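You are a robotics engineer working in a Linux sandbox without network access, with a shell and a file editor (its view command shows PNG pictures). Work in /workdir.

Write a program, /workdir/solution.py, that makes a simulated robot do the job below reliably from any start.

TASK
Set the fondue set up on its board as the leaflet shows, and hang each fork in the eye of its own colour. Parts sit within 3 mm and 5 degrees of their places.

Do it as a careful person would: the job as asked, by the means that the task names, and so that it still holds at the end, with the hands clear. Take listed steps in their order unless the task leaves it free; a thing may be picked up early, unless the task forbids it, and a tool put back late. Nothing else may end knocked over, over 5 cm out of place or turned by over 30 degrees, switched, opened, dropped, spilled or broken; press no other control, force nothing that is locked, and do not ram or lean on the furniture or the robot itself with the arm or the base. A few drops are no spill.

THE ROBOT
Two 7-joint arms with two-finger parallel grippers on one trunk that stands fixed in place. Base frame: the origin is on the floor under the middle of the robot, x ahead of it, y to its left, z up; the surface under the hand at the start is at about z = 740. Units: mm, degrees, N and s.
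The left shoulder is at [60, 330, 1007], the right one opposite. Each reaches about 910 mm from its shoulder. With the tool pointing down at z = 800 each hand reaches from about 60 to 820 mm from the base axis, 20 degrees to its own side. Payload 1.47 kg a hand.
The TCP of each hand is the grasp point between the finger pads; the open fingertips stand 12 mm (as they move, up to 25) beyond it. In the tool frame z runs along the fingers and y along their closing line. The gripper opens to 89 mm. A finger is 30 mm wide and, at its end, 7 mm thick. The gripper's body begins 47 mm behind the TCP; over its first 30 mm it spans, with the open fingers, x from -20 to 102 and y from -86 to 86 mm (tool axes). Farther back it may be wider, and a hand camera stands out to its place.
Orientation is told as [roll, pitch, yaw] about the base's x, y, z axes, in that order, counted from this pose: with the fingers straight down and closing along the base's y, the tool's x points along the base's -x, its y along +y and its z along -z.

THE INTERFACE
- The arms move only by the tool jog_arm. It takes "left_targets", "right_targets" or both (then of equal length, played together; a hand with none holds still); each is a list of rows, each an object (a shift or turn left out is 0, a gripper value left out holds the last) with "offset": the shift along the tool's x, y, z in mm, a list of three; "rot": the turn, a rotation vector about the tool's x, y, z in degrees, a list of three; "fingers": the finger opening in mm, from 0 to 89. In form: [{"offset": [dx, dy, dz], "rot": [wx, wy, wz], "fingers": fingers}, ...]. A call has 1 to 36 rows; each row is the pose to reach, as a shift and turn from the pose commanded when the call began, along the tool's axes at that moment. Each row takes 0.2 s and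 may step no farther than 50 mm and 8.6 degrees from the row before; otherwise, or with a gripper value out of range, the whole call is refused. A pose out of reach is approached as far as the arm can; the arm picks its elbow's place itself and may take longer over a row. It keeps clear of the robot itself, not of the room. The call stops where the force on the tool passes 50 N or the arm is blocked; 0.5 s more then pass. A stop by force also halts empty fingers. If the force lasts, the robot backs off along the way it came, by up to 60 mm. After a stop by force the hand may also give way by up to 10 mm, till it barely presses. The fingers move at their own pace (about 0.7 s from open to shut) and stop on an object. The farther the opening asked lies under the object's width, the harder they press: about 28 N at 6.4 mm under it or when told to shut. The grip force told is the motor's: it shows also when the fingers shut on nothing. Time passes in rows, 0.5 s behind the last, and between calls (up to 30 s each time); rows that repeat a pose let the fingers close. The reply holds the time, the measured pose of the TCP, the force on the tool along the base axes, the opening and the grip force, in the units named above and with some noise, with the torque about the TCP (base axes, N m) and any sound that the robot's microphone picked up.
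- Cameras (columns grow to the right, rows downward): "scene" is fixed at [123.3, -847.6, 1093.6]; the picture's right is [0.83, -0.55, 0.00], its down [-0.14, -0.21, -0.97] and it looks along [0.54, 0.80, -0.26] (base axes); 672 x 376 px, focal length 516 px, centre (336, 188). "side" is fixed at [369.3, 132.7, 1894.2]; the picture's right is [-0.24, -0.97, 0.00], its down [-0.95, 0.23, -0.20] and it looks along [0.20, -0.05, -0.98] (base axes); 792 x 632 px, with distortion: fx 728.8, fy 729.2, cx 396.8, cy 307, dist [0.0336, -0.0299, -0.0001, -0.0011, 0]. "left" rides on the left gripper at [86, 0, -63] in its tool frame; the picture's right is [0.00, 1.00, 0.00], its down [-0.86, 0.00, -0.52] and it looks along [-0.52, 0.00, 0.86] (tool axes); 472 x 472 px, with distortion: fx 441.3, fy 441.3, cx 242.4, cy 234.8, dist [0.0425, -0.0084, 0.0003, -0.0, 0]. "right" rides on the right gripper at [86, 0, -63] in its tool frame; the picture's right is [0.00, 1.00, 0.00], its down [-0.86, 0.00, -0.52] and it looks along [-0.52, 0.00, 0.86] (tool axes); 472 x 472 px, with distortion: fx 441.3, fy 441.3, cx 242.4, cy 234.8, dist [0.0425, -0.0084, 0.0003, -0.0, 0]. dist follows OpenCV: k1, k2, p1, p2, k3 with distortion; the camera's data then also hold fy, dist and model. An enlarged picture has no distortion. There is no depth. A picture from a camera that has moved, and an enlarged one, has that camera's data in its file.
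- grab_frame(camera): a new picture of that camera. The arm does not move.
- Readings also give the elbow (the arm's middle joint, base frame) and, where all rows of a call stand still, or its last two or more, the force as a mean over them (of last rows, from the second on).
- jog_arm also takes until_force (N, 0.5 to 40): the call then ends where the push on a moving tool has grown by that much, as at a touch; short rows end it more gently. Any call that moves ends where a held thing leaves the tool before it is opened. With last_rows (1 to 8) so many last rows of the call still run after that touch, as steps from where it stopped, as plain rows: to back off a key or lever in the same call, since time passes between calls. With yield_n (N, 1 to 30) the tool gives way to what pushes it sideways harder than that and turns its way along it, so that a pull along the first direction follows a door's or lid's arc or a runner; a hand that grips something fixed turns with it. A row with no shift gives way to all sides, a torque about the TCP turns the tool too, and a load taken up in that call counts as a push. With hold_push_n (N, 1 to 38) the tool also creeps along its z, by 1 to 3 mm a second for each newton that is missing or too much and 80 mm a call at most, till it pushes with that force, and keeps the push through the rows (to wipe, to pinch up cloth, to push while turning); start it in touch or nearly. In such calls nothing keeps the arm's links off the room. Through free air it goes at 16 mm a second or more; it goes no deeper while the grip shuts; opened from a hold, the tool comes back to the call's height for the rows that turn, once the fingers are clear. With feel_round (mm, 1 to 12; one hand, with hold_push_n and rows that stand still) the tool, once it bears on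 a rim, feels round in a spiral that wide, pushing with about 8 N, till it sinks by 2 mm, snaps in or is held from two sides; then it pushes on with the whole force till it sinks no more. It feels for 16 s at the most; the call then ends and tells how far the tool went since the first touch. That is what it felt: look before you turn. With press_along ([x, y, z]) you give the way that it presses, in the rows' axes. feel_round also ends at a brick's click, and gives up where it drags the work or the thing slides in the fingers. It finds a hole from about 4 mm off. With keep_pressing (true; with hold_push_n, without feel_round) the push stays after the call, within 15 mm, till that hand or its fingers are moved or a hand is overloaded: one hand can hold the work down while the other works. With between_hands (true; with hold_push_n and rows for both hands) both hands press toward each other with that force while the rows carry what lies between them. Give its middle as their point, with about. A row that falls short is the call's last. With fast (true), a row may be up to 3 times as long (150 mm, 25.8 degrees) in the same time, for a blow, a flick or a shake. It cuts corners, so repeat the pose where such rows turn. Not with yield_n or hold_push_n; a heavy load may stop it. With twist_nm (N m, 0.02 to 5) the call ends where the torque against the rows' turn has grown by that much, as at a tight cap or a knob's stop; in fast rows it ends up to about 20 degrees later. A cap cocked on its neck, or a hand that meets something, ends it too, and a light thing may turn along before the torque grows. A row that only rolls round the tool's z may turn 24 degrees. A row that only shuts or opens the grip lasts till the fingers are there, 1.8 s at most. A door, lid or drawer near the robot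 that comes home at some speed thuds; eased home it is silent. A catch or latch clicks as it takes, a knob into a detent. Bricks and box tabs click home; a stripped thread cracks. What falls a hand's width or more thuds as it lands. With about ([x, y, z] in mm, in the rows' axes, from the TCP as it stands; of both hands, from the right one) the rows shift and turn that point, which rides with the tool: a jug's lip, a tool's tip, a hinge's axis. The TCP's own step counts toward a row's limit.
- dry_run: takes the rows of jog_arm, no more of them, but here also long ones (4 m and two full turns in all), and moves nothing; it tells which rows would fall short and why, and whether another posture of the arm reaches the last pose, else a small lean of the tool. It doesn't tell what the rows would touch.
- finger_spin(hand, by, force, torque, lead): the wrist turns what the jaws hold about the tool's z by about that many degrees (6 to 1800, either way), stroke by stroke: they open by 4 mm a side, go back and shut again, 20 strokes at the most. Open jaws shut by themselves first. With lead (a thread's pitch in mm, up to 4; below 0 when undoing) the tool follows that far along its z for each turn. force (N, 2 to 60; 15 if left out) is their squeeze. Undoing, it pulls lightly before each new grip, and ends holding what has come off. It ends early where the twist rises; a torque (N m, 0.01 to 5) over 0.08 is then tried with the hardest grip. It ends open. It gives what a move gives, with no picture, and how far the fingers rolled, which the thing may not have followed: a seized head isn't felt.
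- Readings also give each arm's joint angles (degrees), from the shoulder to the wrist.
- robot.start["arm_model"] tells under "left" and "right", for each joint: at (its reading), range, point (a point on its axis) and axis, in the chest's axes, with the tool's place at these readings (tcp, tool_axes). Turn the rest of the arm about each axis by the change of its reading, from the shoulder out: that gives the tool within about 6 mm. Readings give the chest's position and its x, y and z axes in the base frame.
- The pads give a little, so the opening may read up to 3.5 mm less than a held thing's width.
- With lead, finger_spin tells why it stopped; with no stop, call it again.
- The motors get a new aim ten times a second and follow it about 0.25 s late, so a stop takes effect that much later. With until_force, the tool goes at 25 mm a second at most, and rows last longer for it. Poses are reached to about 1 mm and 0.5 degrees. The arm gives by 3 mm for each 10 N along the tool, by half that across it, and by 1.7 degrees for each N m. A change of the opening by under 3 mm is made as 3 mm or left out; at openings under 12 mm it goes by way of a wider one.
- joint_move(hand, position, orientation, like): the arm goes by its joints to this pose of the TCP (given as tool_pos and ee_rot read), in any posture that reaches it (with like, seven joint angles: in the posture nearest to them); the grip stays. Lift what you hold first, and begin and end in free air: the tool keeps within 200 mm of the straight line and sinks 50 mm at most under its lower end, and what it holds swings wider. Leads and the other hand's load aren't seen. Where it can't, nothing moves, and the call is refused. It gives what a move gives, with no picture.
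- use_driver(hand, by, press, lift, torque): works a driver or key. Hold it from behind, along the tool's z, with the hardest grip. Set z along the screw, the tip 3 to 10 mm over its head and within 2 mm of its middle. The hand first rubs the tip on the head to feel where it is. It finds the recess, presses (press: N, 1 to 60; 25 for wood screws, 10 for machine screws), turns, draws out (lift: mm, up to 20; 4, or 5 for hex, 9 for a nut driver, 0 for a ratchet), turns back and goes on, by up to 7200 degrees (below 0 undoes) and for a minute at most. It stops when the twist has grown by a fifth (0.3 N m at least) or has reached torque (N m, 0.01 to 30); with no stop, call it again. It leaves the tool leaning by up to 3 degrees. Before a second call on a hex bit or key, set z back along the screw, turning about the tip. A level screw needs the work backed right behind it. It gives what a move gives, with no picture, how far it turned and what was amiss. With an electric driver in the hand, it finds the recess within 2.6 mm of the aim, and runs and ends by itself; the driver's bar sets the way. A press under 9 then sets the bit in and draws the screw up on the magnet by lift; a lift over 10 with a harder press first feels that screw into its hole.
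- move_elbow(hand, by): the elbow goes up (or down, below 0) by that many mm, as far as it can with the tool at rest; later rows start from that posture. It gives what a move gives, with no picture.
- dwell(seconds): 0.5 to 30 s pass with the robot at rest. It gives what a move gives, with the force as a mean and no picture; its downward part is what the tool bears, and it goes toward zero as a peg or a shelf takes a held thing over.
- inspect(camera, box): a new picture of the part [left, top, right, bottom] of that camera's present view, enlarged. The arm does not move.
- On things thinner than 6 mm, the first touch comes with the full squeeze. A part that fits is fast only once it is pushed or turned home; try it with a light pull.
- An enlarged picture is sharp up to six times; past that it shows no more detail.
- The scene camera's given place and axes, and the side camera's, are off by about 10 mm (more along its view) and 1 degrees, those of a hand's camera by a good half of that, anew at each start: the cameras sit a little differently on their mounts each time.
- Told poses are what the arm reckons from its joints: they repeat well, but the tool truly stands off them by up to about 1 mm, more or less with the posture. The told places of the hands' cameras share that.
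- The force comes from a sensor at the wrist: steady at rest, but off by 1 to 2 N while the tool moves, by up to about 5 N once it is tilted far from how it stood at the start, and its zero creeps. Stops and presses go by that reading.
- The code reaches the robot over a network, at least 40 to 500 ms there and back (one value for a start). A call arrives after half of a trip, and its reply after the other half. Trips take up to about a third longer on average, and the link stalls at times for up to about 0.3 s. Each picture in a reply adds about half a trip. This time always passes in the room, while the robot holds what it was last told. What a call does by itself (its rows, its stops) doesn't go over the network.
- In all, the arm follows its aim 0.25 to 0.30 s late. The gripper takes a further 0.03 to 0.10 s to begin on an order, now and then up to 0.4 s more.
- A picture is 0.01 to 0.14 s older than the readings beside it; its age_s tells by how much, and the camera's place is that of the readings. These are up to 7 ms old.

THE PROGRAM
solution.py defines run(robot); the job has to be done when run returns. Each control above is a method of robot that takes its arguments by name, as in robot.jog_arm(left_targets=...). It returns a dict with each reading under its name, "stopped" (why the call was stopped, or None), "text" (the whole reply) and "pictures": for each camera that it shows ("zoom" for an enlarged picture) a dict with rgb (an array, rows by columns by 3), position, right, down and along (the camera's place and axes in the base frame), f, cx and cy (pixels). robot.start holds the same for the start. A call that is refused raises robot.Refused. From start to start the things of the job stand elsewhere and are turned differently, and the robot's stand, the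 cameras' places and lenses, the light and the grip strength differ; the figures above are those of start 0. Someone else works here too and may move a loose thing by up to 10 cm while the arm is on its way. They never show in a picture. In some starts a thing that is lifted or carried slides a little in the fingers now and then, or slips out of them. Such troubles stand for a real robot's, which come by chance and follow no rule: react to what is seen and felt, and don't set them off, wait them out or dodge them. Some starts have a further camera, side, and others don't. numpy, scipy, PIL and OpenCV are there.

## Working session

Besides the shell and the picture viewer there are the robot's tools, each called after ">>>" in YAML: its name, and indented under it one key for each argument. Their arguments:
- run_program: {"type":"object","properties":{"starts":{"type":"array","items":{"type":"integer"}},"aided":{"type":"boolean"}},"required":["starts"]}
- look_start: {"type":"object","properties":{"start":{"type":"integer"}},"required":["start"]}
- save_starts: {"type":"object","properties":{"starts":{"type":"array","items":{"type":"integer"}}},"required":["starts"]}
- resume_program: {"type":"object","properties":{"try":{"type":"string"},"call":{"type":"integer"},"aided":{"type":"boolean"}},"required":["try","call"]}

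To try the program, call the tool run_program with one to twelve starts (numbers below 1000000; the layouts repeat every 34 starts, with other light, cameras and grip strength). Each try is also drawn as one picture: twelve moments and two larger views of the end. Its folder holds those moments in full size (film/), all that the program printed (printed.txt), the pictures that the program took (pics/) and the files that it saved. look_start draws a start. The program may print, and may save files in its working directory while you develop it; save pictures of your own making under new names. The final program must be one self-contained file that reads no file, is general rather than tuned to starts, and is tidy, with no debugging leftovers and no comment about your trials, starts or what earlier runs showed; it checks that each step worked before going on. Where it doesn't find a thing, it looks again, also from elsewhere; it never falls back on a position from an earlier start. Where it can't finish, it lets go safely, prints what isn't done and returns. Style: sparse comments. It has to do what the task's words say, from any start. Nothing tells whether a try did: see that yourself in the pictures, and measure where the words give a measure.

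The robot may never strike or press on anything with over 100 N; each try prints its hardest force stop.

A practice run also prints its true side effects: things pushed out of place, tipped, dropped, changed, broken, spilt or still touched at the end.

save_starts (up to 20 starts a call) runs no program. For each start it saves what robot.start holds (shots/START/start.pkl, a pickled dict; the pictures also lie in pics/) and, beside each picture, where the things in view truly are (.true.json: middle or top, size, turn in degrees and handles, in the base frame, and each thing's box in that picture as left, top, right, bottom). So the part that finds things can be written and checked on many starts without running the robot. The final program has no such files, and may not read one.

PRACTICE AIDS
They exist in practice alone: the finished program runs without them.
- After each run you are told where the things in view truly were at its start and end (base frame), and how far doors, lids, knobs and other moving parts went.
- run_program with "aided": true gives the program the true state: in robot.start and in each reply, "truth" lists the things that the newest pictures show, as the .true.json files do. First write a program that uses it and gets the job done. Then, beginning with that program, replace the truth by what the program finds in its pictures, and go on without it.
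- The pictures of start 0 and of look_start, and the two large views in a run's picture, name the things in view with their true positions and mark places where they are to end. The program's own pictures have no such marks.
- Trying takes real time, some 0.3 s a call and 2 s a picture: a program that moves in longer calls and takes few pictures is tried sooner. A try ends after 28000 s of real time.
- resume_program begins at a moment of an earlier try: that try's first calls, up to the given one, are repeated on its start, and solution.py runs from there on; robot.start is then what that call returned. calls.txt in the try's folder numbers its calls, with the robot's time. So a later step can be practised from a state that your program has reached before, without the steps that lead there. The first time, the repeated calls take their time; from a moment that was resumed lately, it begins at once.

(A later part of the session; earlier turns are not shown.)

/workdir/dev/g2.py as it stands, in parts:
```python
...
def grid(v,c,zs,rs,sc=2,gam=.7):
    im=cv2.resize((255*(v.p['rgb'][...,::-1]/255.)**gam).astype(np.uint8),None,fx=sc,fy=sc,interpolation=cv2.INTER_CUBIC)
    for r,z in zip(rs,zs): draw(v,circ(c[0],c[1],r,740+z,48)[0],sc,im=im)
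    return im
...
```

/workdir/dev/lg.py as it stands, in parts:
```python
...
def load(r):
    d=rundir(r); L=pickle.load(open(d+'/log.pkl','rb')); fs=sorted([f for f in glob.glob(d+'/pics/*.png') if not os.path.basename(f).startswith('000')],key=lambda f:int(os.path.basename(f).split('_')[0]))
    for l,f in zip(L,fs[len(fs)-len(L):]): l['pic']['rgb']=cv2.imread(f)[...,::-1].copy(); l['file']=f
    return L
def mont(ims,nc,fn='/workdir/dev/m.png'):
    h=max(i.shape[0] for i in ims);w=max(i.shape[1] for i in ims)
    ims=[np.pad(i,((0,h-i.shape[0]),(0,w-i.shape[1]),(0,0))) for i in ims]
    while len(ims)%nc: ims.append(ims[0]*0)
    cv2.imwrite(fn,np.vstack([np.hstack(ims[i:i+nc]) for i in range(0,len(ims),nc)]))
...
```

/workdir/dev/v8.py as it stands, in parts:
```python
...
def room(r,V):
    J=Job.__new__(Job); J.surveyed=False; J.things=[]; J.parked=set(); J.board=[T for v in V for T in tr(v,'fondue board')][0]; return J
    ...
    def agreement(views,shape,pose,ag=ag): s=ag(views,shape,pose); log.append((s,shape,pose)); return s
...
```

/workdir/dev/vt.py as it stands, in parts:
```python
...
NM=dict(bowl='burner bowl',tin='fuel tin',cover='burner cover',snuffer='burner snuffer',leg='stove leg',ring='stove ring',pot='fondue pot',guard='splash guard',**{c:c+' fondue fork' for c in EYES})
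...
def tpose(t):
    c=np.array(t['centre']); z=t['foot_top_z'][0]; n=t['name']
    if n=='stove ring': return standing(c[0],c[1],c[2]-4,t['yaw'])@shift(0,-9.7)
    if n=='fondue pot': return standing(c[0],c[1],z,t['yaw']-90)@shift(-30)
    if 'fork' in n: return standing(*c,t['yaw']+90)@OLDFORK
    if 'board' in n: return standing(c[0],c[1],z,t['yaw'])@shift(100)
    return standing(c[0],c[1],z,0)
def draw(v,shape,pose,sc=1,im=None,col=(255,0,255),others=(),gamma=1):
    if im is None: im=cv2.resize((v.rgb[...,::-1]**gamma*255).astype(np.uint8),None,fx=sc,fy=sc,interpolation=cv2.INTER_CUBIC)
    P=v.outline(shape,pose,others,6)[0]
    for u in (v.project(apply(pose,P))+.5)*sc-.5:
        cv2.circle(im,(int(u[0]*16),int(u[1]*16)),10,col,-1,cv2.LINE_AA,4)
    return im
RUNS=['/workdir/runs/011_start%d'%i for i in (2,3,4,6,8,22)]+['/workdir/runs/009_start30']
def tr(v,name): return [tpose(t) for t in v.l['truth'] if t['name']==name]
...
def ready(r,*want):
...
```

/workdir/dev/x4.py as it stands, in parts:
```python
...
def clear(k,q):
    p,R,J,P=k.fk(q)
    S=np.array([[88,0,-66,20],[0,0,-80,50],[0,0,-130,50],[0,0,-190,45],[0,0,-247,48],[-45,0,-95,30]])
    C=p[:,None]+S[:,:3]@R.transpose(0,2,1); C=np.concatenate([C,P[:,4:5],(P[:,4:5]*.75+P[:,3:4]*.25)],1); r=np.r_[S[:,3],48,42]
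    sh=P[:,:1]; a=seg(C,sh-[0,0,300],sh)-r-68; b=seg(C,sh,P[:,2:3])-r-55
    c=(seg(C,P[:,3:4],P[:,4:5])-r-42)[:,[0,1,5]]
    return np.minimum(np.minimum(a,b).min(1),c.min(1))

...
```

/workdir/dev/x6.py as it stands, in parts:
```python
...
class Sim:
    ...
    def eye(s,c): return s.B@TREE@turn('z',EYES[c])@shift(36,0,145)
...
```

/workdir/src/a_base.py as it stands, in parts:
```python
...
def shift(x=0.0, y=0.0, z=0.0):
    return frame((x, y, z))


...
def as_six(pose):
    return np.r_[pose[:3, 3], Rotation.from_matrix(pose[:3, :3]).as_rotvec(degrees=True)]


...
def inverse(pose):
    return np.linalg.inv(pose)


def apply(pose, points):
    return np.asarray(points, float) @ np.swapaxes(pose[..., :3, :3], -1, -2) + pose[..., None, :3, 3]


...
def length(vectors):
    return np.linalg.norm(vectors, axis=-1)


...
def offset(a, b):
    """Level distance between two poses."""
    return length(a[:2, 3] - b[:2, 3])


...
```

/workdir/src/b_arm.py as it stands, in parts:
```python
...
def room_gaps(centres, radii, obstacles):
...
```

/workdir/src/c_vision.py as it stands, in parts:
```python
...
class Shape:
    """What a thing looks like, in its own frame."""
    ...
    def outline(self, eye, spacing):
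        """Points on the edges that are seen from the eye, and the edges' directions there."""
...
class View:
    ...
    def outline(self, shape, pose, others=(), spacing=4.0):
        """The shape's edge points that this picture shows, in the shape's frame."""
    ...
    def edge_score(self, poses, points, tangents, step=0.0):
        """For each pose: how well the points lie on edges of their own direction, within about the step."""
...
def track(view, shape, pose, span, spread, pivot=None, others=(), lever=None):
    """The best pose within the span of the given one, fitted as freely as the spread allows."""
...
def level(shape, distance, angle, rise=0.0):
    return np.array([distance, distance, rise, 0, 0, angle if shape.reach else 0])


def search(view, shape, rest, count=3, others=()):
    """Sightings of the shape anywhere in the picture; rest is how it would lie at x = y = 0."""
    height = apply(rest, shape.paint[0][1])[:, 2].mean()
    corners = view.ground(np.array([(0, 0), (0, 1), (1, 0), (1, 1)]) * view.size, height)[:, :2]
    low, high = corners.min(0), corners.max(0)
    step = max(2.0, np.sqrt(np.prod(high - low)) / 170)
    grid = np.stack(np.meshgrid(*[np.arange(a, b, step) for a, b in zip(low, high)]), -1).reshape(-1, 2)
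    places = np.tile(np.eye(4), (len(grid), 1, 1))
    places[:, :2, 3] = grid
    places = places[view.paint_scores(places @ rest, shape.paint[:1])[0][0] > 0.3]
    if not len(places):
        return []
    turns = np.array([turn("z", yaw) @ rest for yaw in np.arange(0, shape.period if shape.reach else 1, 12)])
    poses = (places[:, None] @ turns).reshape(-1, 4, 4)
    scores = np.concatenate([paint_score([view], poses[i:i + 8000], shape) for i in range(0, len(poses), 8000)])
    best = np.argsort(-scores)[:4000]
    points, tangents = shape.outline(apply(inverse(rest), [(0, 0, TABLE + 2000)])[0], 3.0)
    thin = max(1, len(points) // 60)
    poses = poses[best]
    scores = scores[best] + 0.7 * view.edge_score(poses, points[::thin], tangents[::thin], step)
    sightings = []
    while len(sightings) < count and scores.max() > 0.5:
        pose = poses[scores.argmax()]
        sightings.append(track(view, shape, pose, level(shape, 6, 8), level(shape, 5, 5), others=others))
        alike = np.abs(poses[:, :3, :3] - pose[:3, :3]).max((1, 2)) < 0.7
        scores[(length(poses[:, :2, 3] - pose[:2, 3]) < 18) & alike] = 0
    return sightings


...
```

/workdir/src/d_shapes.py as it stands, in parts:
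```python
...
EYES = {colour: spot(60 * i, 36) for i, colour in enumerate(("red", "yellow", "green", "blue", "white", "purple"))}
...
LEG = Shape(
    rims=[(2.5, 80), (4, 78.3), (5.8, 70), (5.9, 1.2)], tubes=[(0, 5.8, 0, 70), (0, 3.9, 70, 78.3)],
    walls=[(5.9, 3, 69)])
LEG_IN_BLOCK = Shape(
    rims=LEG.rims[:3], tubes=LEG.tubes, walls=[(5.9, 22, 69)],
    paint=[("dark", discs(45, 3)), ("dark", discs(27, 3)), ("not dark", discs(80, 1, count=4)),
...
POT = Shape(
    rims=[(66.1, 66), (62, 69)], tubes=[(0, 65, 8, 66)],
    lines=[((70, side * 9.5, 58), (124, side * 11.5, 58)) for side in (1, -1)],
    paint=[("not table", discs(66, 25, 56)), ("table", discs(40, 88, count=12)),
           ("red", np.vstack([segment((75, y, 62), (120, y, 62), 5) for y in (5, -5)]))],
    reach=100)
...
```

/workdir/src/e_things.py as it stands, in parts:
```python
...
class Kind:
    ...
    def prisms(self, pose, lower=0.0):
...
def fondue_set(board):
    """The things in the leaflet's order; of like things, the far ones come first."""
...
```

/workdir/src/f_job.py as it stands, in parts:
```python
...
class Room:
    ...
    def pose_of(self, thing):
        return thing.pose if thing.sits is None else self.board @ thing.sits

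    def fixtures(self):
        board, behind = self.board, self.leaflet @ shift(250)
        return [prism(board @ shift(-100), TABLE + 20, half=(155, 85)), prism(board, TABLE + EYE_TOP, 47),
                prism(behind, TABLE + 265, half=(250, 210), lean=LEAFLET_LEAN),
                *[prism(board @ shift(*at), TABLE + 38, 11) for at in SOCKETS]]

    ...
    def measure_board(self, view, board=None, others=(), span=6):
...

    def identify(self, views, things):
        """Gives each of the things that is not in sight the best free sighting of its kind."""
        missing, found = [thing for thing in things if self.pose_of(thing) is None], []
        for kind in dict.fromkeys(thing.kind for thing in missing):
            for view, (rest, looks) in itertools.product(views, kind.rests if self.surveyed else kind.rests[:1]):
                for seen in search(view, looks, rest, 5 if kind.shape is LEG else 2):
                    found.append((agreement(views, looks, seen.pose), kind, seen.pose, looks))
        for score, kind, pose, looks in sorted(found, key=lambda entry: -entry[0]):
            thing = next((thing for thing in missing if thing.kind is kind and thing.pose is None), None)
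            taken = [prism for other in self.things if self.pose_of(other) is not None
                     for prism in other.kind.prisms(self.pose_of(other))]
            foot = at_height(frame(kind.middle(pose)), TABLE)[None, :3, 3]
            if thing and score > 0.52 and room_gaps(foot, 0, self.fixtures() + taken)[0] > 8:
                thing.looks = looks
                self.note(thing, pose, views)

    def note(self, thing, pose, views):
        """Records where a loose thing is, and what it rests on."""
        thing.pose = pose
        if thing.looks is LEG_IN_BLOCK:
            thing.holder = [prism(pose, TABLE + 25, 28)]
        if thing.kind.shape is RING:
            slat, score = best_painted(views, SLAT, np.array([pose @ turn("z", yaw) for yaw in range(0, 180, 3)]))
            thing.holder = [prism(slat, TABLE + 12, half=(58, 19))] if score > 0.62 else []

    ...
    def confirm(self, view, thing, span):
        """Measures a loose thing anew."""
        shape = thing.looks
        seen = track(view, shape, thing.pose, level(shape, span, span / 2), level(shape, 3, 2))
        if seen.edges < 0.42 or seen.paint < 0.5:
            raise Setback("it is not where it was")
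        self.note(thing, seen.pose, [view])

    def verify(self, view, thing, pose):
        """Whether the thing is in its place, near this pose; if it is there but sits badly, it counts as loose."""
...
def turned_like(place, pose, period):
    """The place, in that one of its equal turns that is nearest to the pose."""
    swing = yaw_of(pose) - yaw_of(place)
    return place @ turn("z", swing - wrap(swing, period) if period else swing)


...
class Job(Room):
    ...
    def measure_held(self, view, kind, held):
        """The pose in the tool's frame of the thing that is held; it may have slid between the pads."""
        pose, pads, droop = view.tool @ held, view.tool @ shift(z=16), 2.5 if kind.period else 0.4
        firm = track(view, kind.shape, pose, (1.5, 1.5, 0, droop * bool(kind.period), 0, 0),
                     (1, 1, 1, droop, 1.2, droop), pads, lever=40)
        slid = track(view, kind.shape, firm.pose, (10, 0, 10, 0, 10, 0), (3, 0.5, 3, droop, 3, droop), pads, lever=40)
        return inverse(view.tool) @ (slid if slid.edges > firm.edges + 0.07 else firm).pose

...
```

View /workdir/dev/m.png

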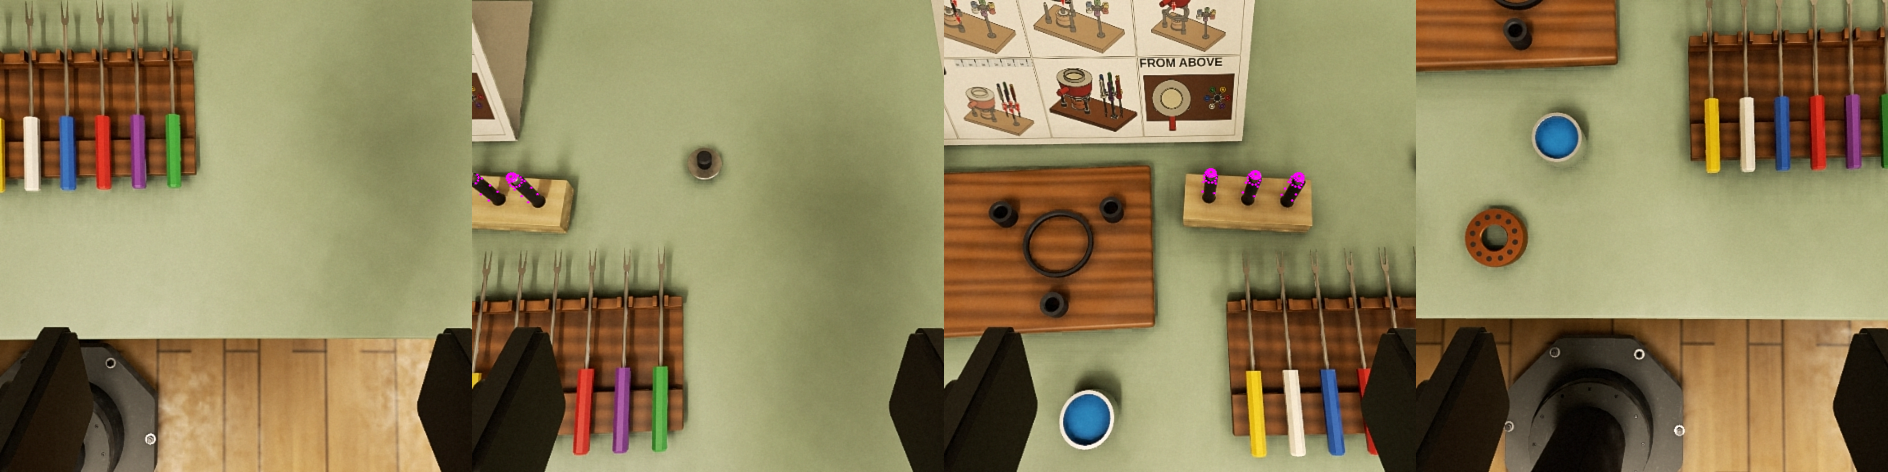

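```bash
cd /workdir; python - <<'E'
p='src/c_vision.py'; s=open(p).read()
s=s.replace('''def search(view, shape, rest, count=3, others=()):
    """Sightings of the shape anywhere in the picture; rest is how it would lie at x = y = 0."""''','''def search(view, shape, rest, count, taken=()):
    """Sightings of the shape anywhere outside the taken prisms; rest is how it would lie at x = y = 0."""''')
s=s.replace('''    places = np.tile(np.eye(4), (len(grid), 1, 1))
''','''    grid = grid[room_gaps(np.c_[grid, np.full(len(grid), rest[2, 3] + 5)], 0, taken) > 3]
    places = np.tile(np.eye(4), (len(grid), 1, 1))
''')
s=s.replace("level(shape, 6, 8), level(shape, 5, 5), others=others))","level(shape, 6, 8), level(shape, 5, 5)))")
open(p,'w').write(s)
p='src/d_shapes.py'; s=open(p).read()
s=s.replace("rims=LEG.rims[:3], tubes=LEG.tubes,","rims=[(4, 78.3), (5.8, 70), (6.1, 20)], tubes=LEG.tubes,")
open(p,'w').write(s)
p='src/f_job.py'; s=open(p).read()
old=s[s.index('    def identify('):s.index('    def note(')]
new='''    def taken(self):
        return self.fixtures() + [prism for thing in self.things if self.pose_of(thing) is not None
                                  for prism in thing.kind.prisms(self.pose_of(thing))]

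    def identify(self, views, things):
        """Gives each of the things that is not in sight the best free sighting of its kind."""
        missing, found = [thing for thing in things if self.pose_of(thing) is None], []
        for kind in dict.fromkeys(thing.kind for thing in missing):
            for view, (rest, looks) in itertools.product(views, kind.rests if self.surveyed else kind.rests[:1]):
                for seen in search(view, looks, rest, 5 if kind.shape is LEG else 2, self.taken()):
                    found.append((agreement(views, looks, seen.pose), kind, seen.pose, looks))
        for score, kind, pose, looks in sorted(found, key=lambda entry: -entry[0]):
            thing = next((thing for thing in missing if thing.kind is kind and thing.pose is None), None)
            if thing and score > 0.6 and room_gaps(pose[None, :3, 3] + (0, 0, 5), 0, self.taken())[0] > 3:
                thing.looks = looks
                self.note(thing, pose, views)

'''
s=s.replace(old,new); open(p,'w').write(s)
E
cd dev; (OMP_NUM_THREADS=1 python v8.py | cut -c1-330 > v8.out &) ; OMP_NUM_THREADS=1 python - <<'E'
from vt import *
V=ready(RUNS[2],'look','lift','hover','after','sight')
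print([(v.tag,v.hand.name[0]) for v in V]); print(V[1].l['extra'], [ (t['name']) for t in V[1].l['truth']])
E
sed -n 1,200p x6.py | grep -n "tag\|EXTRA" 
```

```text
[('look bowl', 'l'), ('lift bowl', 'l'), ('hover bowl', 'l'), ('after bowl', 'l'), ('look tin', 'l'), ('lift tin', 'l'), ('hover tin', 'l'), ('after tin', 'l'), ('look cover', 'l'), ('lift cover', 'l'), ('hover cover', 'l'), ('after cover', 'l'), ('look snuffer', 'r'), ('lift snuffer', 'r'), ('hover snuffer', 'r'), ('after snuffer', 'r'), ('look leg0', 'l'), ('lift leg0', 'l'), ('hover leg0', 'l'), ('after leg0', 'l'), ('look leg1', 'l'), ('lift leg1', 'l'), ('hover leg1', 'l'), ('after leg1', 'l'), ('look leg2', 'r'), ('lift leg2', 'r'), ('hover leg2', 'r'), ('after leg2', 'r'), ('look ring', 'l'), ('lift ring', 'l'), ('hover ring', 'l'), ('after ring', 'l'), ('look pot', 'l'), ('lift pot', 'l'), ('hover pot', 'l'), ('after pot', 'l'), ('look guard', 'l'), ('lift guard', 'l'), ('hover guard', 'l'), ('after guard', 'l'), ('look green', 'r'), ('sight green', 'r'), ('sightz green', 'r'), ('hover green', 'r'), ('after green', 'r'), ('look blue', 'r'), ('sight blue', 'r'), ('sightz blue', 'r'), ('hover blue', 'r'), ('after blue', 'r'), ('look yellow', 'r'), ('sight yellow', 'r'), ('sightz yellow', 'r'), ('hover yellow', 'r'), ('after yellow', 'r'), ('look white', 'r'), ('sight white', 'r'), ('sightz white', 'r'), ('hover white', 'r'), ('after white', 'r'), ('look red', 'r'), ('sight red', 'r'), ('sightz red', 'r'), ('hover red', 'r'), ('after red', 'r'), ('look purple', 'r'), ('sight purple', 'r'), ('sightz purple', 'r'), ('hover purple', 'r'), ('after purple', 'r')]
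{'held': array([[ 0.71, -0.7 ,  0.  ,  0.03],
       [-0.7 , -0.71,  0.01,  0.  ],
       [-0.  , -0.01, -1.  , 30.3 ],
       [ 0.  ,  0.  ,  0.  ,  1.  ]]), 'gap': 56.4} ['fondue board', 'stove leg', 'stove leg', 'stove leg', 'burner bowl', 'fuel tin', 'burner cover', 'burner snuffer', 'stove ring', 'fondue pot', 'splash guard', 'red fondue fork', 'yellow fondue fork', 'green fondue fork', 'blue fondue fork', 'white fondue fork']
91:    def pic(h,tag,box=None,**ex):
92:        robot.tag=tag; EXTRA.clear(); EXTRA.update(ex,gap=h.gap)
```

```bash
cd /workdir/dev; cat > v13.py <<'E'
from vt import *
import vt,sys
from v8 import room
rng=np.random.default_rng(0)
LAST=[]
_t=vt.track
def trk(*a,**k): s=_t(*a,**k); LAST.append(s); return s
vt.track=trk
def near(v,name,p):
    T=tr(v,name); return min(T,key=lambda U:length(U[:3,3]-p[:3,3])) if T else None
def err(a,b,z=0):
    if b is None: return '   -    '
    d=(a@shift(z=z)-b@shift(z=z))[:3,3]; return '%.1f/%+.1f'%(length(d[:2]),d[2])
for r in [RUNS[int(i)] for i in sys.argv[1]]:
    V=ready(r,'look','hover','after','sight'); J=room(r,V); J.things=fondue_set(J.board); print(r)
    by={}
    for v in V: by.setdefault(v.tag.split()[1],{})[v.tag.split()[0]]=v
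    for part,d in by.items():
        key=part.rstrip('012'); nm=NM[key]; out='%-8s'%part; t0=time.time()
        c=[t for t in J.things if key in t.name and t.sits is None]
        if not c or 'hover' not in d: continue
        hv=d['hover']; held=hv.l['extra']['held']
        if key in EYES: held=held@inverse(np.eye(4))@(OLDFORK if abs(held[:3,:3]@[0,0,1]@(hv.tool[2,:3]))<.5 else np.eye(4))
        J.board=tr(hv,'fondue board')[0] if tr(hv,'fondue board') else J.board
        th=min(c,key=lambda t:offset(J.board@t.place,hv.tool@held)); k=th.kind
        v=d['look']; T=near(v,nm,v.tool@held)
        if T is not None:
            th.pose=shift(*rng.uniform(-4,4,2))@T; th.looks=k.rests[0][1]
            try: J.confirm(v,th,12)
            except Setback as e: out+=' !!'+str(e)
            s=LAST[-1]; out+=' look e%.2f p%.2f %s'%(s.edges,s.paint,err(s.pose,T))
        th.pose=None
        for tag in ('sightz','hover'):
            if tag not in d: continue
            v=d[tag]; h=J.measure_held(v,k,held); a,b=LAST[-2:]; T=near(v,nm,v.tool@held) if key not in EYES else None
            out+=' | %s e%.2f/%.2f d%s'%(tag,a.edges,b.edges,np.round(as_six(inverse(held)@h),1))+' '+err(v.tool@h,T,(k.extent[1]/2 if key=='leg' else 0))
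        v=d.get('sight',d['hover']); B=J.board; J.board=shift(*rng.uniform(-1.5,1.5,2))@B
        try: b=J.measure_board(v,others=[(k.shape,v.tool@h)]); out+=' | board e%.2f %s'%(LAST[-1].edges,err(b@th.place,B@th.place))
        except Setback as e: out+=' !!'+str(e)+' %.2f'%LAST[-1].edges
        J.board=B
        if 'after' in d:
            v=d['after']; goal=turned_like(B@th.place,hv.tool@held,k.period); LAST.clear()
            try: ok=J.verify(v,th,goal); out+=' | after %s b%.2f e%.2f/%.2f %s'%(ok,*[s.edges for s in LAST],np.round(as_six(inverse(goal)@LAST[1].pose)[[0,1,5]],1))
            except Setback as e: out+=' !!'+str(e)+str([round(float(s.edges),2) for s in LAST])
            if th.sits is None: th.sits=inverse(B)@goal
        print(out,'%.1fs'%(time.time()-t0))
E
OMP_NUM_THREADS=1 python v13.py 2; sleep 100; cat v8.out
```

```text
/workdir/runs/011_start4
bowl     look e0.84 p0.87 0.9/+0.0 | hover e0.74/0.74 d[-0.9  0.8  0.9  0.1  0.  -0. ] 1.1/+0.9 | board e0.67 1.3/+0.0 | after True b0.59 e0.75/0.75 [-1.   0.3  0. ] 0.9s
tin      look e0.87 p0.92 0.8/+0.0 | hover e0.91/0.91 d[-0.7  0.6  0.6  0.1  0.2  0. ] 0.4/+0.4 | board e0.63 1.0/+0.0 | after True b0.64 e0.92/0.92 [ 0.7 -0.9  0. ] 0.8s
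cover    look e0.91 p1.00 1.1/+0.0 | hover e0.80/0.80 d[-0.5  0.6  0.9  0.1 -0.1 -0. ] 0.9/+0.8 | board e0.72 1.0/+0.0 | after True b0.56 e0.92/0.92 [-0.7 -0.   0. ] 0.8s
snuffer  look e0.80 p0.91 0.6/-0.0 | hover e0.57/0.54 d[ 0.7 -0.4  0.3 -0.1 -0.4  0. ] 0.8/+0.8 | board e0.67 0.6/-0.0 | after False b0.58 e0.82/0.81 [1.9 0.1 0. ] 0.8s
leg0     look e0.70 p0.97 0.7/+0.0 | hover e0.57/0.56 d[-1.1  0.4 -0.  -0.4 -0.4 -0. ] 0.8/-0.3 | board e0.61 1.2/-0.0 | after True b0.56 e0.76/0.77 [-1.1 -0.1 -0. ] 0.6s
leg1     look e0.78 p0.93 0.9/+0.0 | hover e0.74/0.74 d[-0.5  0.4 -0.5 -0.3 -0.3 -0. ] 0.9/-0.3 | board e0.70 0.9/-0.0 | after True b0.62 e0.68/0.68 [-1.  -0.7  0. ] 0.5s
leg2     look e0.72 p0.90 0.7/+0.0 | hover e0.76/0.88 d[ 1.   0.2  1.8  0.3 -0.6  0. ] 1.4/+1.3 | board e0.72 0.4/+0.0 | after False b0.66 e0.75/0.75 [-0.8 -0.7 -0. ] 0.5s
ring     look e0.55 p0.61 1.1/+0.0 | hover e0.70/0.71 d[ 0.7 -0.8  0.9  0.2 -0.3  0.7] 0.3/+0.9 | board e0.51 1.2/+0.0 | after True b0.62 e0.62/0.61 [ 0.7 -0.7  0.4] 1.0s
pot      !!it is not where it was look e0.84 p0.46 1.0/+0.0 | hover e0.52/0.63 d[-14.1   2.   -6.9   1.8   4.3  -0.8] 12.6/-5.9 | board e0.57 1.1/+0.0 | after False b0.51 e0.83/0.84 [-0.3 -1.8  1.3] 1.0s
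guard    look e0.77 p0.90 0.7/+0.0 | hover e0.70/0.70 d[-0.5 -0.2  0.1 -0.1 -0.4 -0. ] 0.6/+0.4 | board e0.71 1.5/-0.0 | after True b0.60 e0.73/0.74 [ 0.3 -0.7 -0. ] 1.0s
green    look e0.78 p1.00 1.1/+0.0 | sightz e0.49/0.60 d[ 0.1  0.3 -2.3 -0.   0.1  0.3]    -     | hover e0.48/0.61 d[ 0.1  0.3 -2.3  0.1  0.1  0.4]    -     | board e0.68 0.6/-0.0 | after True b0.75 e0.65/0.65 [0.  0.6 0.1] 1.2s
blue     look e0.73 p1.00 1.8/+0.0 | sightz e0.62/0.63 d[ 0.2  0.4 -1.5  0.1  0.1  0.3]    -     | hover e0.64/0.67 d[ 0.2  0.4 -1.4  0.1  0.1  0.3]    -     | board e0.73 0.3/-0.0 | after True b0.75 e0.66/0.68 [ 0.7 -0.5  0. ] 1.3s
yellow   look e0.76 p1.00 1.6/+0.0 | sightz e0.49/0.61 d[-0.4  0.4 -2.3  0.2  0.2  0.3]    -     | hover e0.44/0.51 d[-7.5  0.3 -3.5  0.2 11.4 -0. ]    -     | board e0.64 0.8/+0.0 | after True b0.65 e0.64/0.71 [-1.  -0.1  0. ] 1.3s
white    look e0.77 p1.00 1.8/+0.0 | sightz e0.43/0.41 d[ 0.4  0.5 -2.   0.   0.1  0. ]    -     | hover e0.41/0.25 d[ 0.4  0.5 -0.1  0.1 -0.3 -0.1]    -     | board e0.66 0.8/+0.0 | after True b0.66 e0.59/0.62 [0.6 0.8 0.1] 1.4s
red      look e0.72 p1.00 1.9/+0.0 | sightz e0.48/0.51 d[-0.   0.5  0.3  0.2 -0.2 -0.1]    -     | hover e0.43/0.63 d[-0.2  0.4 -2.7  0.2  0.1  0.2]    -     | board e0.65 0.8/+0.0 | after True b0.62 e0.62/0.66 [-0.4  0.6  0.1] 1.4s
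purple   | sightz e0.50/0.50 d[ 0.2  0.5 -0.   0.2 -0.2  0. ]    -     | hover e0.43/0.58 d[ 0.1  0.4 -2.4  0.2  0.1  0.3]    -     | board e0.64 0.7/+0.0 | after True b0.65 e0.70/0.73 [0.5 0.2 0.1] 1.1s
```

```bash
cd /workdir/dev; cat v8.out; cat > v14.py <<'E'
from vt import *
ims=[]
for r in RUNS:
    for v in ready(r,'hover pot'):
        T=tr(v,'fondue pot')[0]; ims.append(draw(v,POT,v.tool@v.l['extra']['held'],1,gamma=.8))
v=ready(RUNS[2],'look pot')[0]; ims.append(draw(v,POT,tr(v,'fondue pot')[0]))
v=ready(RUNS[2],'after pot')[0]; ims.append(draw(v,POT,tr(v,'fondue pot')[0]))
mont(ims,4)
E
OMP_NUM_THREADS=1 python v14.py
```

```text
(no output)
```

View /workdir/dev/m.png

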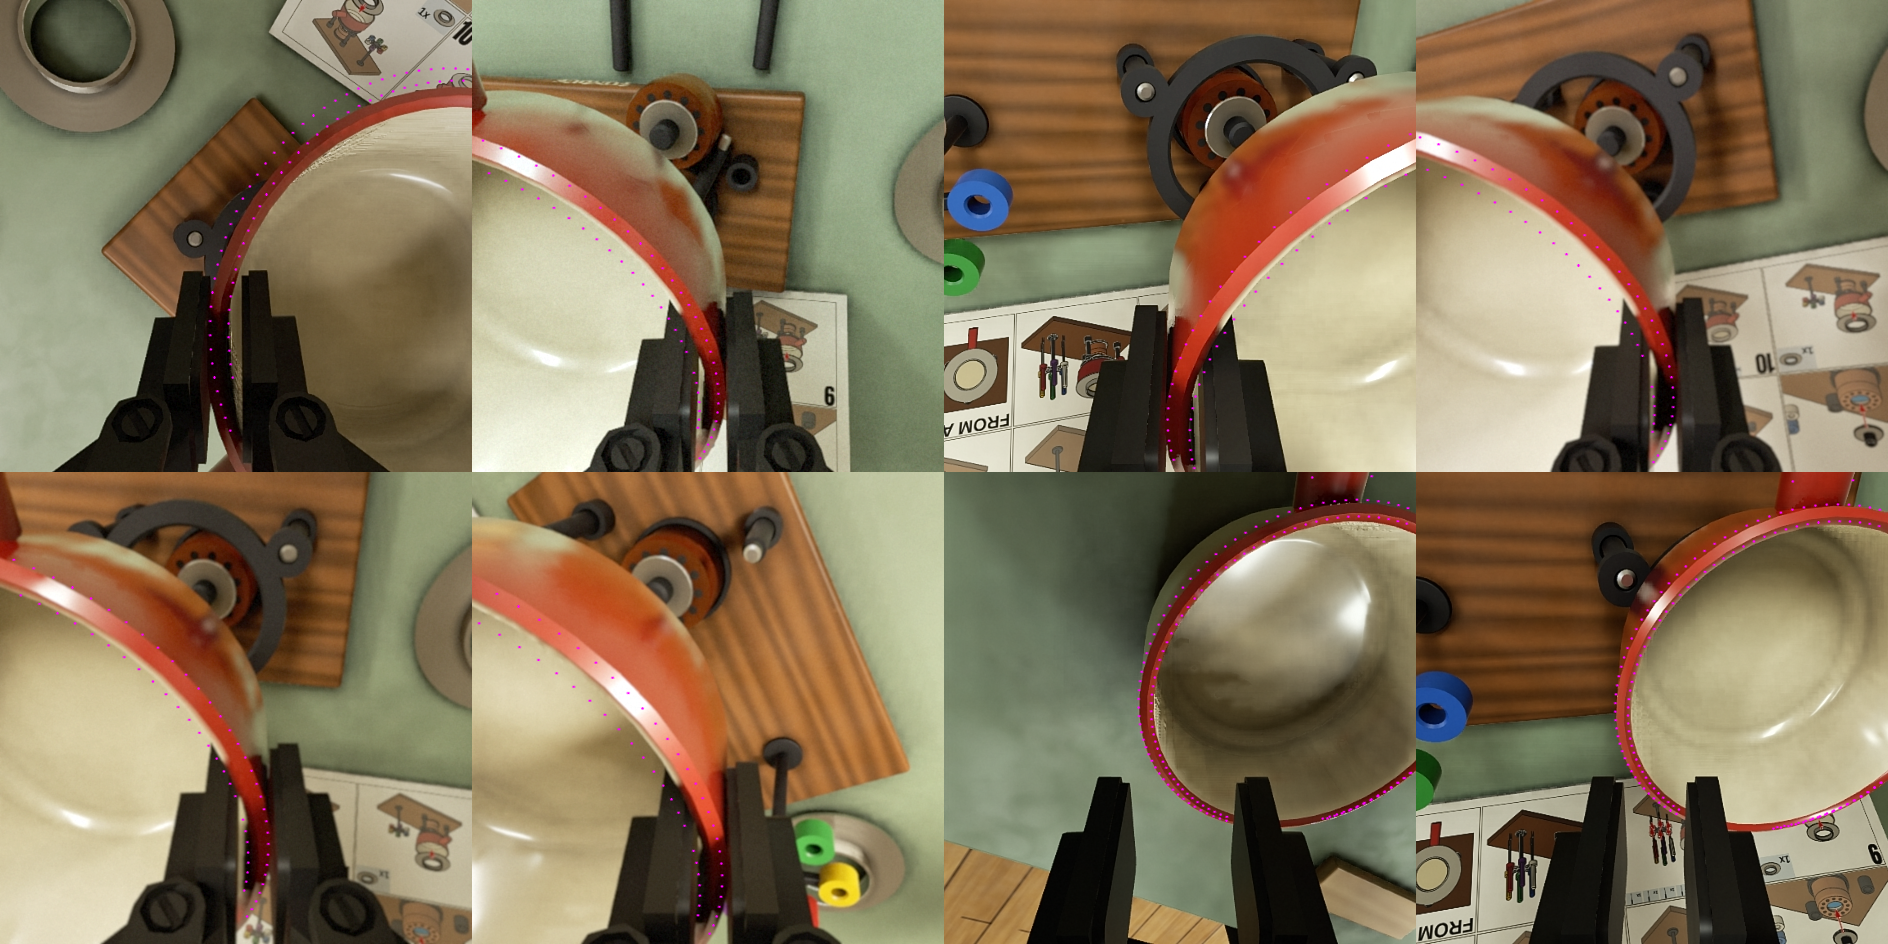

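```bash
cd /workdir/dev; cat v8.out; cat > v15.py <<'E'
from vt import *
from kin1 import layout
import json
ims=[]
prof=[(8,50),(20,57),(35,61),(50,63.5),(64,66)]
for i in (30,26,31,12,2,3):
    c=json.load(open(f'/workdir/shots/{i}/pics/000_scene.json')); im=cv2.imread(f'/workdir/shots/{i}/pics/000_scene.png')
    t=[t for t in json.load(open(f'/workdir/shots/{i}/pics/000_scene.true.json'))['things'] if t['name']=='fondue pot'][0]
    T=tpose(t); R=np.array([c['right'],c['down'],c['along']]); 
    def pr(P): q=(apply(T,P)-c['position'])@R.T; return q[:,:2]/q[:,2:]*c['f']+[c['cx'],c['cy']]
    b=t['box']; m=np.array([b[0]+b[2],b[1]+b[3]])/2; sc=4.5
    M=np.array([[sc,0,300-sc*m[0]],[0,sc,220-sc*m[1]]]); o=cv2.warpAffine(im,M,(600,440),flags=cv2.INTER_CUBIC)
    d=length(T[:3,3]-c['position']); print(i,t['size'] if 'size' in t else t,d/c['f']/sc,'mm/px', 'elev',np.degrees(np.arcsin((c['position'][2]-775)/d)))
    ims.append(o)
mont(ims,3)
E
OMP_NUM_THREADS=1 python v15.py
```

```text
/workdir/runs/011_start2 1.5 25.4 leaflet [872.31 -70.41] 19 0.79
    bowl 0.88/0.72 d1.1 | tin 0.91/0.56 d1.7 | cover 0.99/0.70 d0.3 | snuffer 0.84/0.51 d1.5 | 1 0.83/0.58 d0.8 | 2 0.78/0.58 d0.7 | 3 0.76/0.58 d1.0 | ring 0.77/0.55 d2.1 a-0 slat -0 | pot 0.90/0.66 d0.8 a1 | guard 0.85/0.58 d2.7 | green 0.88/0.76 d0.7 a0 | yellow 0.89/0.77 d1.0 a0 | blue 0.90/0.78 d0.7 a0 | red 0.89/0.78 d0.8 
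/workdir/runs/011_start3 1.4 26.2 leaflet [834.01 -60.42] 5 0.74
    bowl 0.95/0.70 d1.0 | tin 1.00/0.59 d0.5 | cover 0.97/0.71 d0.6 | snuffer 0.87/0.51 d0.8 | 1 0.85/0.57 d1.0 | 2 0.79/0.57 d0.2 | 3 0.78/0.57 d0.8 | ring 0.78/0.57 d0.4 a0 slat 0 | pot 0.91/0.71 d0.7 a0 | guard 0.87/0.60 d0.6 | green 0.88/0.72 d0.4 a0 | yellow 0.90/0.80 d0.5 a0 | blue 0.90/0.77 d0.2 a0 | red 0.90/0.76 d0.4 a0
/workdir/runs/011_start4 1.2 20.5 leaflet [726.25  95.02] 1 0.74
    bowl 0.99/0.78 d0.3 | tin 0.91/0.72 d0.9 | cover 0.99/0.80 d0.7 | snuffer 0.87/0.54 d1.5 | 1 0.80/0.58 d1.6 | 2 0.79/0.58 d1.3 | 3 0.71/0.58 d0.6 | ring 0.71/0.47 d0.7 a0 slat -3 | pot 0.96/0.77 d0.9 a0 | guard 0.88/0.55 d0.1 | green 0.87/0.74 d0.6 a0 | yellow 0.89/0.74 d0.9 a0 | blue 0.89/0.76 d1.5 a0 | red 0.90/0.76 d2.0 a
/workdir/runs/011_start6 1.2 22.8 leaflet [836.41 128.13] 3 0.69
    bowl 0.92/0.64 d2.0 | tin 0.93/0.59 d1.6 | cover 0.98/0.65 d1.0 | snuffer 0.86/0.54 d1.2 | 1 0.85/0.56 d1.6 | 2 0.79/0.56 d1.3 | 3 0.78/0.56 d1.3 | ring 0.78/0.53 d2.1 a0 slat 0 | pot 0.94/0.74 d0.5 a0 | guard 0.86/0.61 d1.0 | green 0.88/0.74 d0.4 a0 | yellow 0.88/0.74 d1.2 a0 | blue 0.88/0.76 d0.8 a0 | red 0.88/0.77 d0.3 a0
/workdir/runs/011_start8 1.0 20.6 leaflet [796. -16.] -2 0.75
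    bowl 0.96/0.77 d0.6 | tin 0.91/0.67 d0.1 | cover 1.00/0.77 d0.5 | snuffer 0.85/0.51 d1.3 | 1 0.86/0.57 d0.0 | 2 0.85/0.57 d0.5 | 3 0.83/0.57 d0.9 | ring 0.82/0.57 d1.5 a-1 slat -1 | pot 0.91/0.70 d0.7 a1 | guard 0.80/0.61 d1.9 | green 0.89/0.74 d0.3 a1 | yellow 0.89/0.77 d0.2 a0 | blue 0.89/0.76 d0.1 a0 | red 0.88/0.75 d0.3 
/workdir/runs/011_start22 1.0 22.1 leaflet [842.77   3.86] 3 0.76
    bowl 0.99/0.62 d1.0 | tin 0.92/0.74 d1.1 | cover 0.97/0.78 d2.1 | snuffer 0.86/0.64 d2.0 | 1 0.81/0.53 d1.5 | 2 0.81/0.53 d1.1 | 3 0.77/0.53 d2.2 | ring 0.77/0.55 d0.8 a0 slat 0 | pot 0.88/0.71 d0.9 a0 | guard 0.86/0.58 d1.4 | purple 0.90/0.80 d99.0 | white 0.86/0.76 d0.8 a0 | red 0.88/0.79 d0.7 a0 | blue 0.89/0.79 d0.7 a0 |
/workdir/runs/009_start30 1.0 17.8 leaflet [742.87 -16.25] -13 0.73
    bowl 0.97/0.76 d0.7 | tin 0.92/0.63 d0.5 | cover 0.97/0.78 d0.2 | snuffer 0.81/0.52 d1.5 | 1 0.80/0.48 d0.8 | 2 0.79/0.48 d0.7 | 3 0.76/0.48 d0.0 | ring 0.71/0.50 d0.7 a0 slat 0 | pot 0.93/0.68 d2.2 a0 | guard 0.81/0.61 d0.4 | green 0.89/0.74 d0.4 a0 | yellow 0.88/0.75 d1.1 a0 | blue 0.89/0.79 d0.9 a0 | red 0.89/0.81 d1.3 a0
30 [132.0, 192.0, 69.0] 0.3258425770563165 mm/px elev 24.287041099524263
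26 [132.0, 192.0, 69.0] 0.326917493461925 mm/px elev 34.824188440666966
31 [132.0, 192.0, 69.0] 0.376217344450275 mm/px elev 19.897507880374583
12 [132.0, 192.0, 69.0] 0.3524850427076605 mm/px elev 32.467675940395154
2 [132.0, 192.0, 69.0] 0.392071085450169 mm/px elev 31.91106176032211
3 [132.0, 192.0, 69.0] 0.3356707018046987 mm/px elev 26.98388744513629
```

View /workdir/dev/m.png

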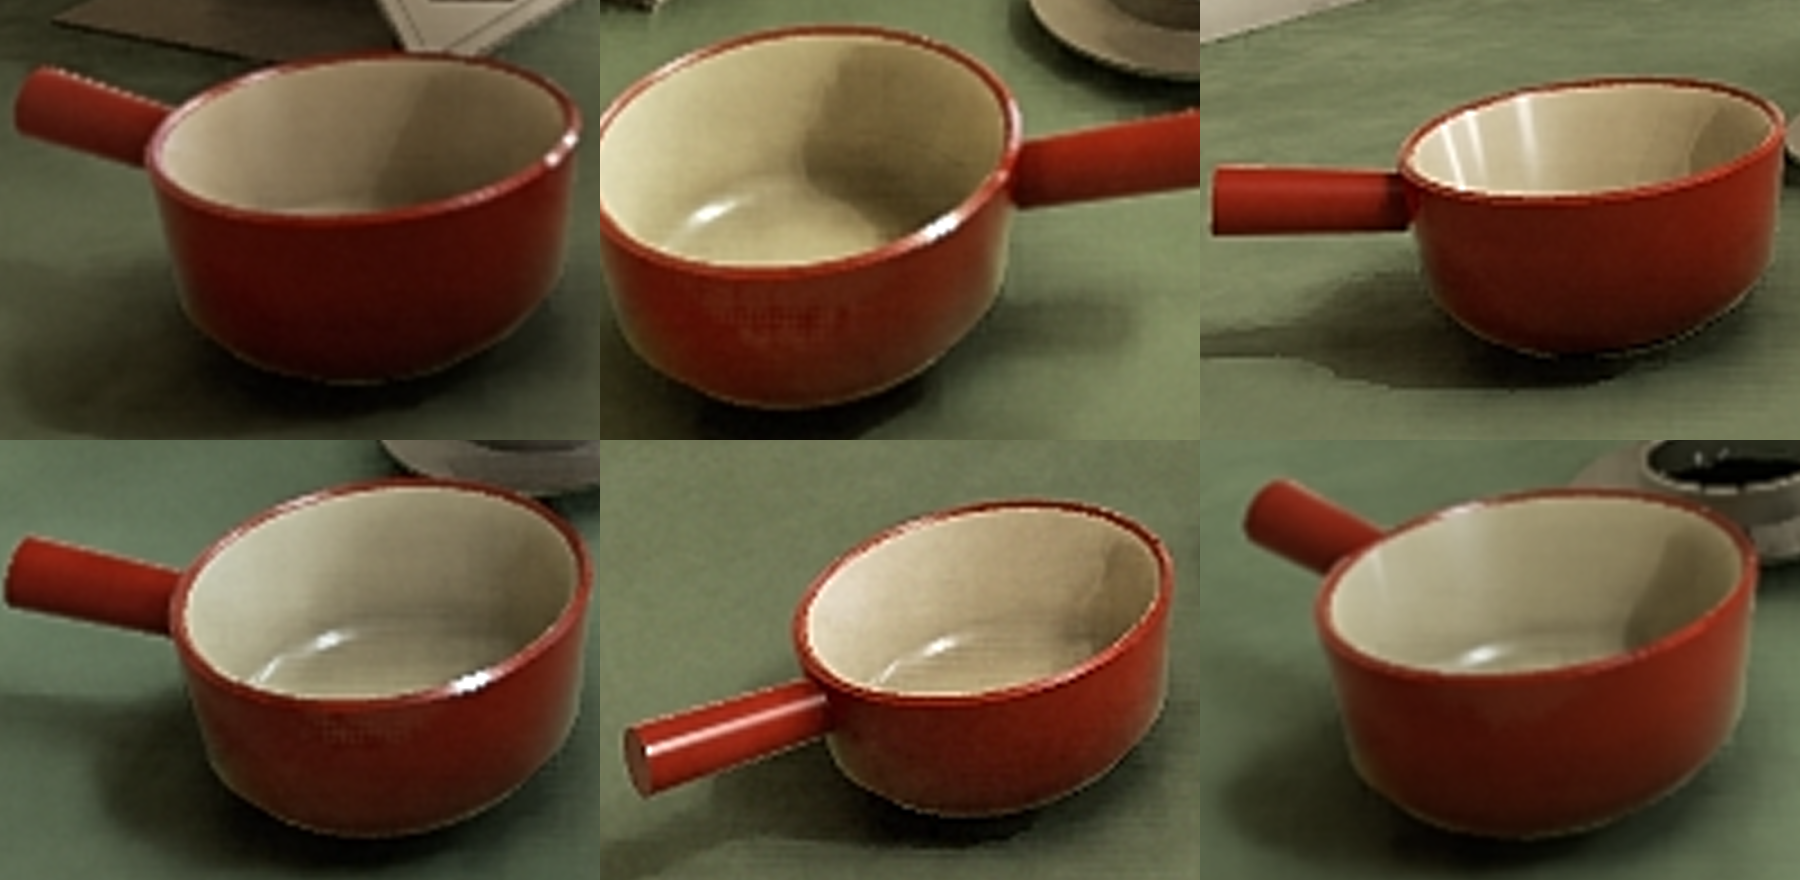

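```bash
cd /workdir/dev; cat > v16.py <<'E'
from vt import *
D=[]
for r in RUNS[:6]:
    for v in ready(r,'hover pot','lift pot','look pot','after pot'):
        T=tr(v,'fondue pot')
        if not T: continue
        if 'look' in v.tag or 'after' in v.tag: s=track(v,POT,T[0],level(POT,2,2),(1,1,.5,.1,.1,1))
        else:
            s=track(v,POT,v.tool@v.l['extra']['held'],(1.5,1.5,0,5,0,0),(1,1,1,2.5,1.2,2.5),v.tool@shift(z=16),lever=40)
            print(r[-7:],v.tag,'%.2f'%s.edges,as_six(inverse(v.tool@v.l['extra']['held'])@s.pose),(apply(s.pose,[(30,0,34.5)])[0]-[t for t in v.l['truth'] if t['name']=='fondue pot'][0]['centre']))
        if s.edges>.45: D.append((v,s.pose))
for grp in (('look','after'),('hover','lift')):
  print(grp)
  for z in range(10,32,3):
    row=[]
    for rad in np.arange(53,63,1.):
        sh=Shape(rims=[(rad,z)],tubes=[(0,rad-1,z+2,66),(0,66,63,68)]); sc=[]
        for v,p in D:
            if v.tag.split()[0] not in grp: continue
            P,T,_=v.outline(sh,p)
            if len(P)>5: sc.append(v.edge_score(p[None],P,T)[0])
        row.append(np.mean(sc) if sc else 0)
    print(z,np.array(row))
E
OMP_NUM_THREADS=1 python v16.py
```

```text
_start2 lift pot 0.41 [-0.78  6.28  4.2   2.75  3.39 -2.68] [-3.04 -2.09  1.91]
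_start2 hover pot 0.43 [-0.77  6.27  4.08  2.66  3.3  -2.69] [ 2.64 -2.68  2.77]
_start3 lift pot 0.47 [0.59 1.18 2.77 2.57 0.1  0.06] [0.58 0.53 2.21]
_start3 hover pot 0.55 [ 0.81  1.24  2.76  2.59  0.05 -0.08] [-0.21 -0.2   1.25]
_start4 lift pot 0.41 [-0.19  3.75 -2.98  2.57  0.03  0.19] [-1.07  1.29 -3.72]
_start4 hover pot 0.52 [ 0.29  2.26 -1.46  1.24 -0.09 -0.14] [-1.55 -0.93 -1.7 ]
_start6 lift pot 0.45 [ 1.57  3.33  5.77  5.16 -1.24 -0.03] [1.23 2.93 5.6 ]
_start6 hover pot 0.53 [ 1.38 -0.12  1.14  1.35 -0.42  0.15] [-2.15  1.2   2.83]
_start8 lift pot 0.50 [-0.29 -4.94 -4.08 -3.68  0.1   0.15] [ 0.65 -0.8  -4.55]
_start8 hover pot 0.54 [-0.33  0.4   0.75  0.81 -0.12  0.06] [ 0.03 -0.02  1.22]
start22 lift pot 0.47 [ 2.61  0.03  0.8  -0.57 -0.45  0.08] [-2.87  2.24 -0.66]
start22 hover pot 0.44 [ 1.52 -2.75  3.78 -1.91 -3.07 -0.01] [1.   0.58 4.87]
('look', 'after')
10 [0.25 0.11 0.06 0.12 0.43 0.67 0.42 0.16 0.12 0.27]
13 [0.34 0.24 0.1  0.06 0.15 0.56 0.7  0.27 0.12 0.26]
16 [0.35 0.33 0.21 0.08 0.07 0.21 0.72 0.59 0.14 0.19]
19 [0.34 0.35 0.33 0.19 0.06 0.07 0.34 0.8  0.34 0.1 ]
22 [0.36 0.34 0.35 0.32 0.16 0.05 0.08 0.59 0.74 0.15]
25 [0.46 0.35 0.38 0.35 0.32 0.12 0.05 0.16 0.72 0.52]
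28 [0.   0.49 0.35 0.38 0.35 0.29 0.09 0.06 0.35 0.69]
31 [0.   0.   0.51 0.34 0.36 0.35 0.27 0.08 0.14 0.48]
('hover', 'lift')
10 [0.25 0.22 0.19 0.23 0.17 0.06 0.03 0.04 0.03 0.  ]
13 [ 0.23  0.26  0.22  0.2   0.22  0.2   0.06  0.01  0.03 -0.  ]
16 [ 0.22  0.21  0.25  0.23  0.21  0.2   0.22  0.06 -0.01  0.05]
19 [ 0.19  0.21  0.21  0.23  0.25  0.18  0.19  0.25  0.07 -0.  ]
22 [0.15 0.18 0.21 0.21 0.22 0.26 0.16 0.2  0.23 0.09]
25 [0.13 0.16 0.18 0.19 0.22 0.23 0.25 0.19 0.22 0.23]
28 [0.13 0.13 0.16 0.18 0.2  0.23 0.23 0.24 0.23 0.19]
31 [0.1  0.11 0.12 0.15 0.17 0.2  0.24 0.24 0.23 0.23]<string>:641: RuntimeWarning: Mean of empty slice.
numpy/_core/_methods.py:144: RuntimeWarning: invalid value encountered in scalar divide
  ret = ret.dtype.type(ret / rcount)
```

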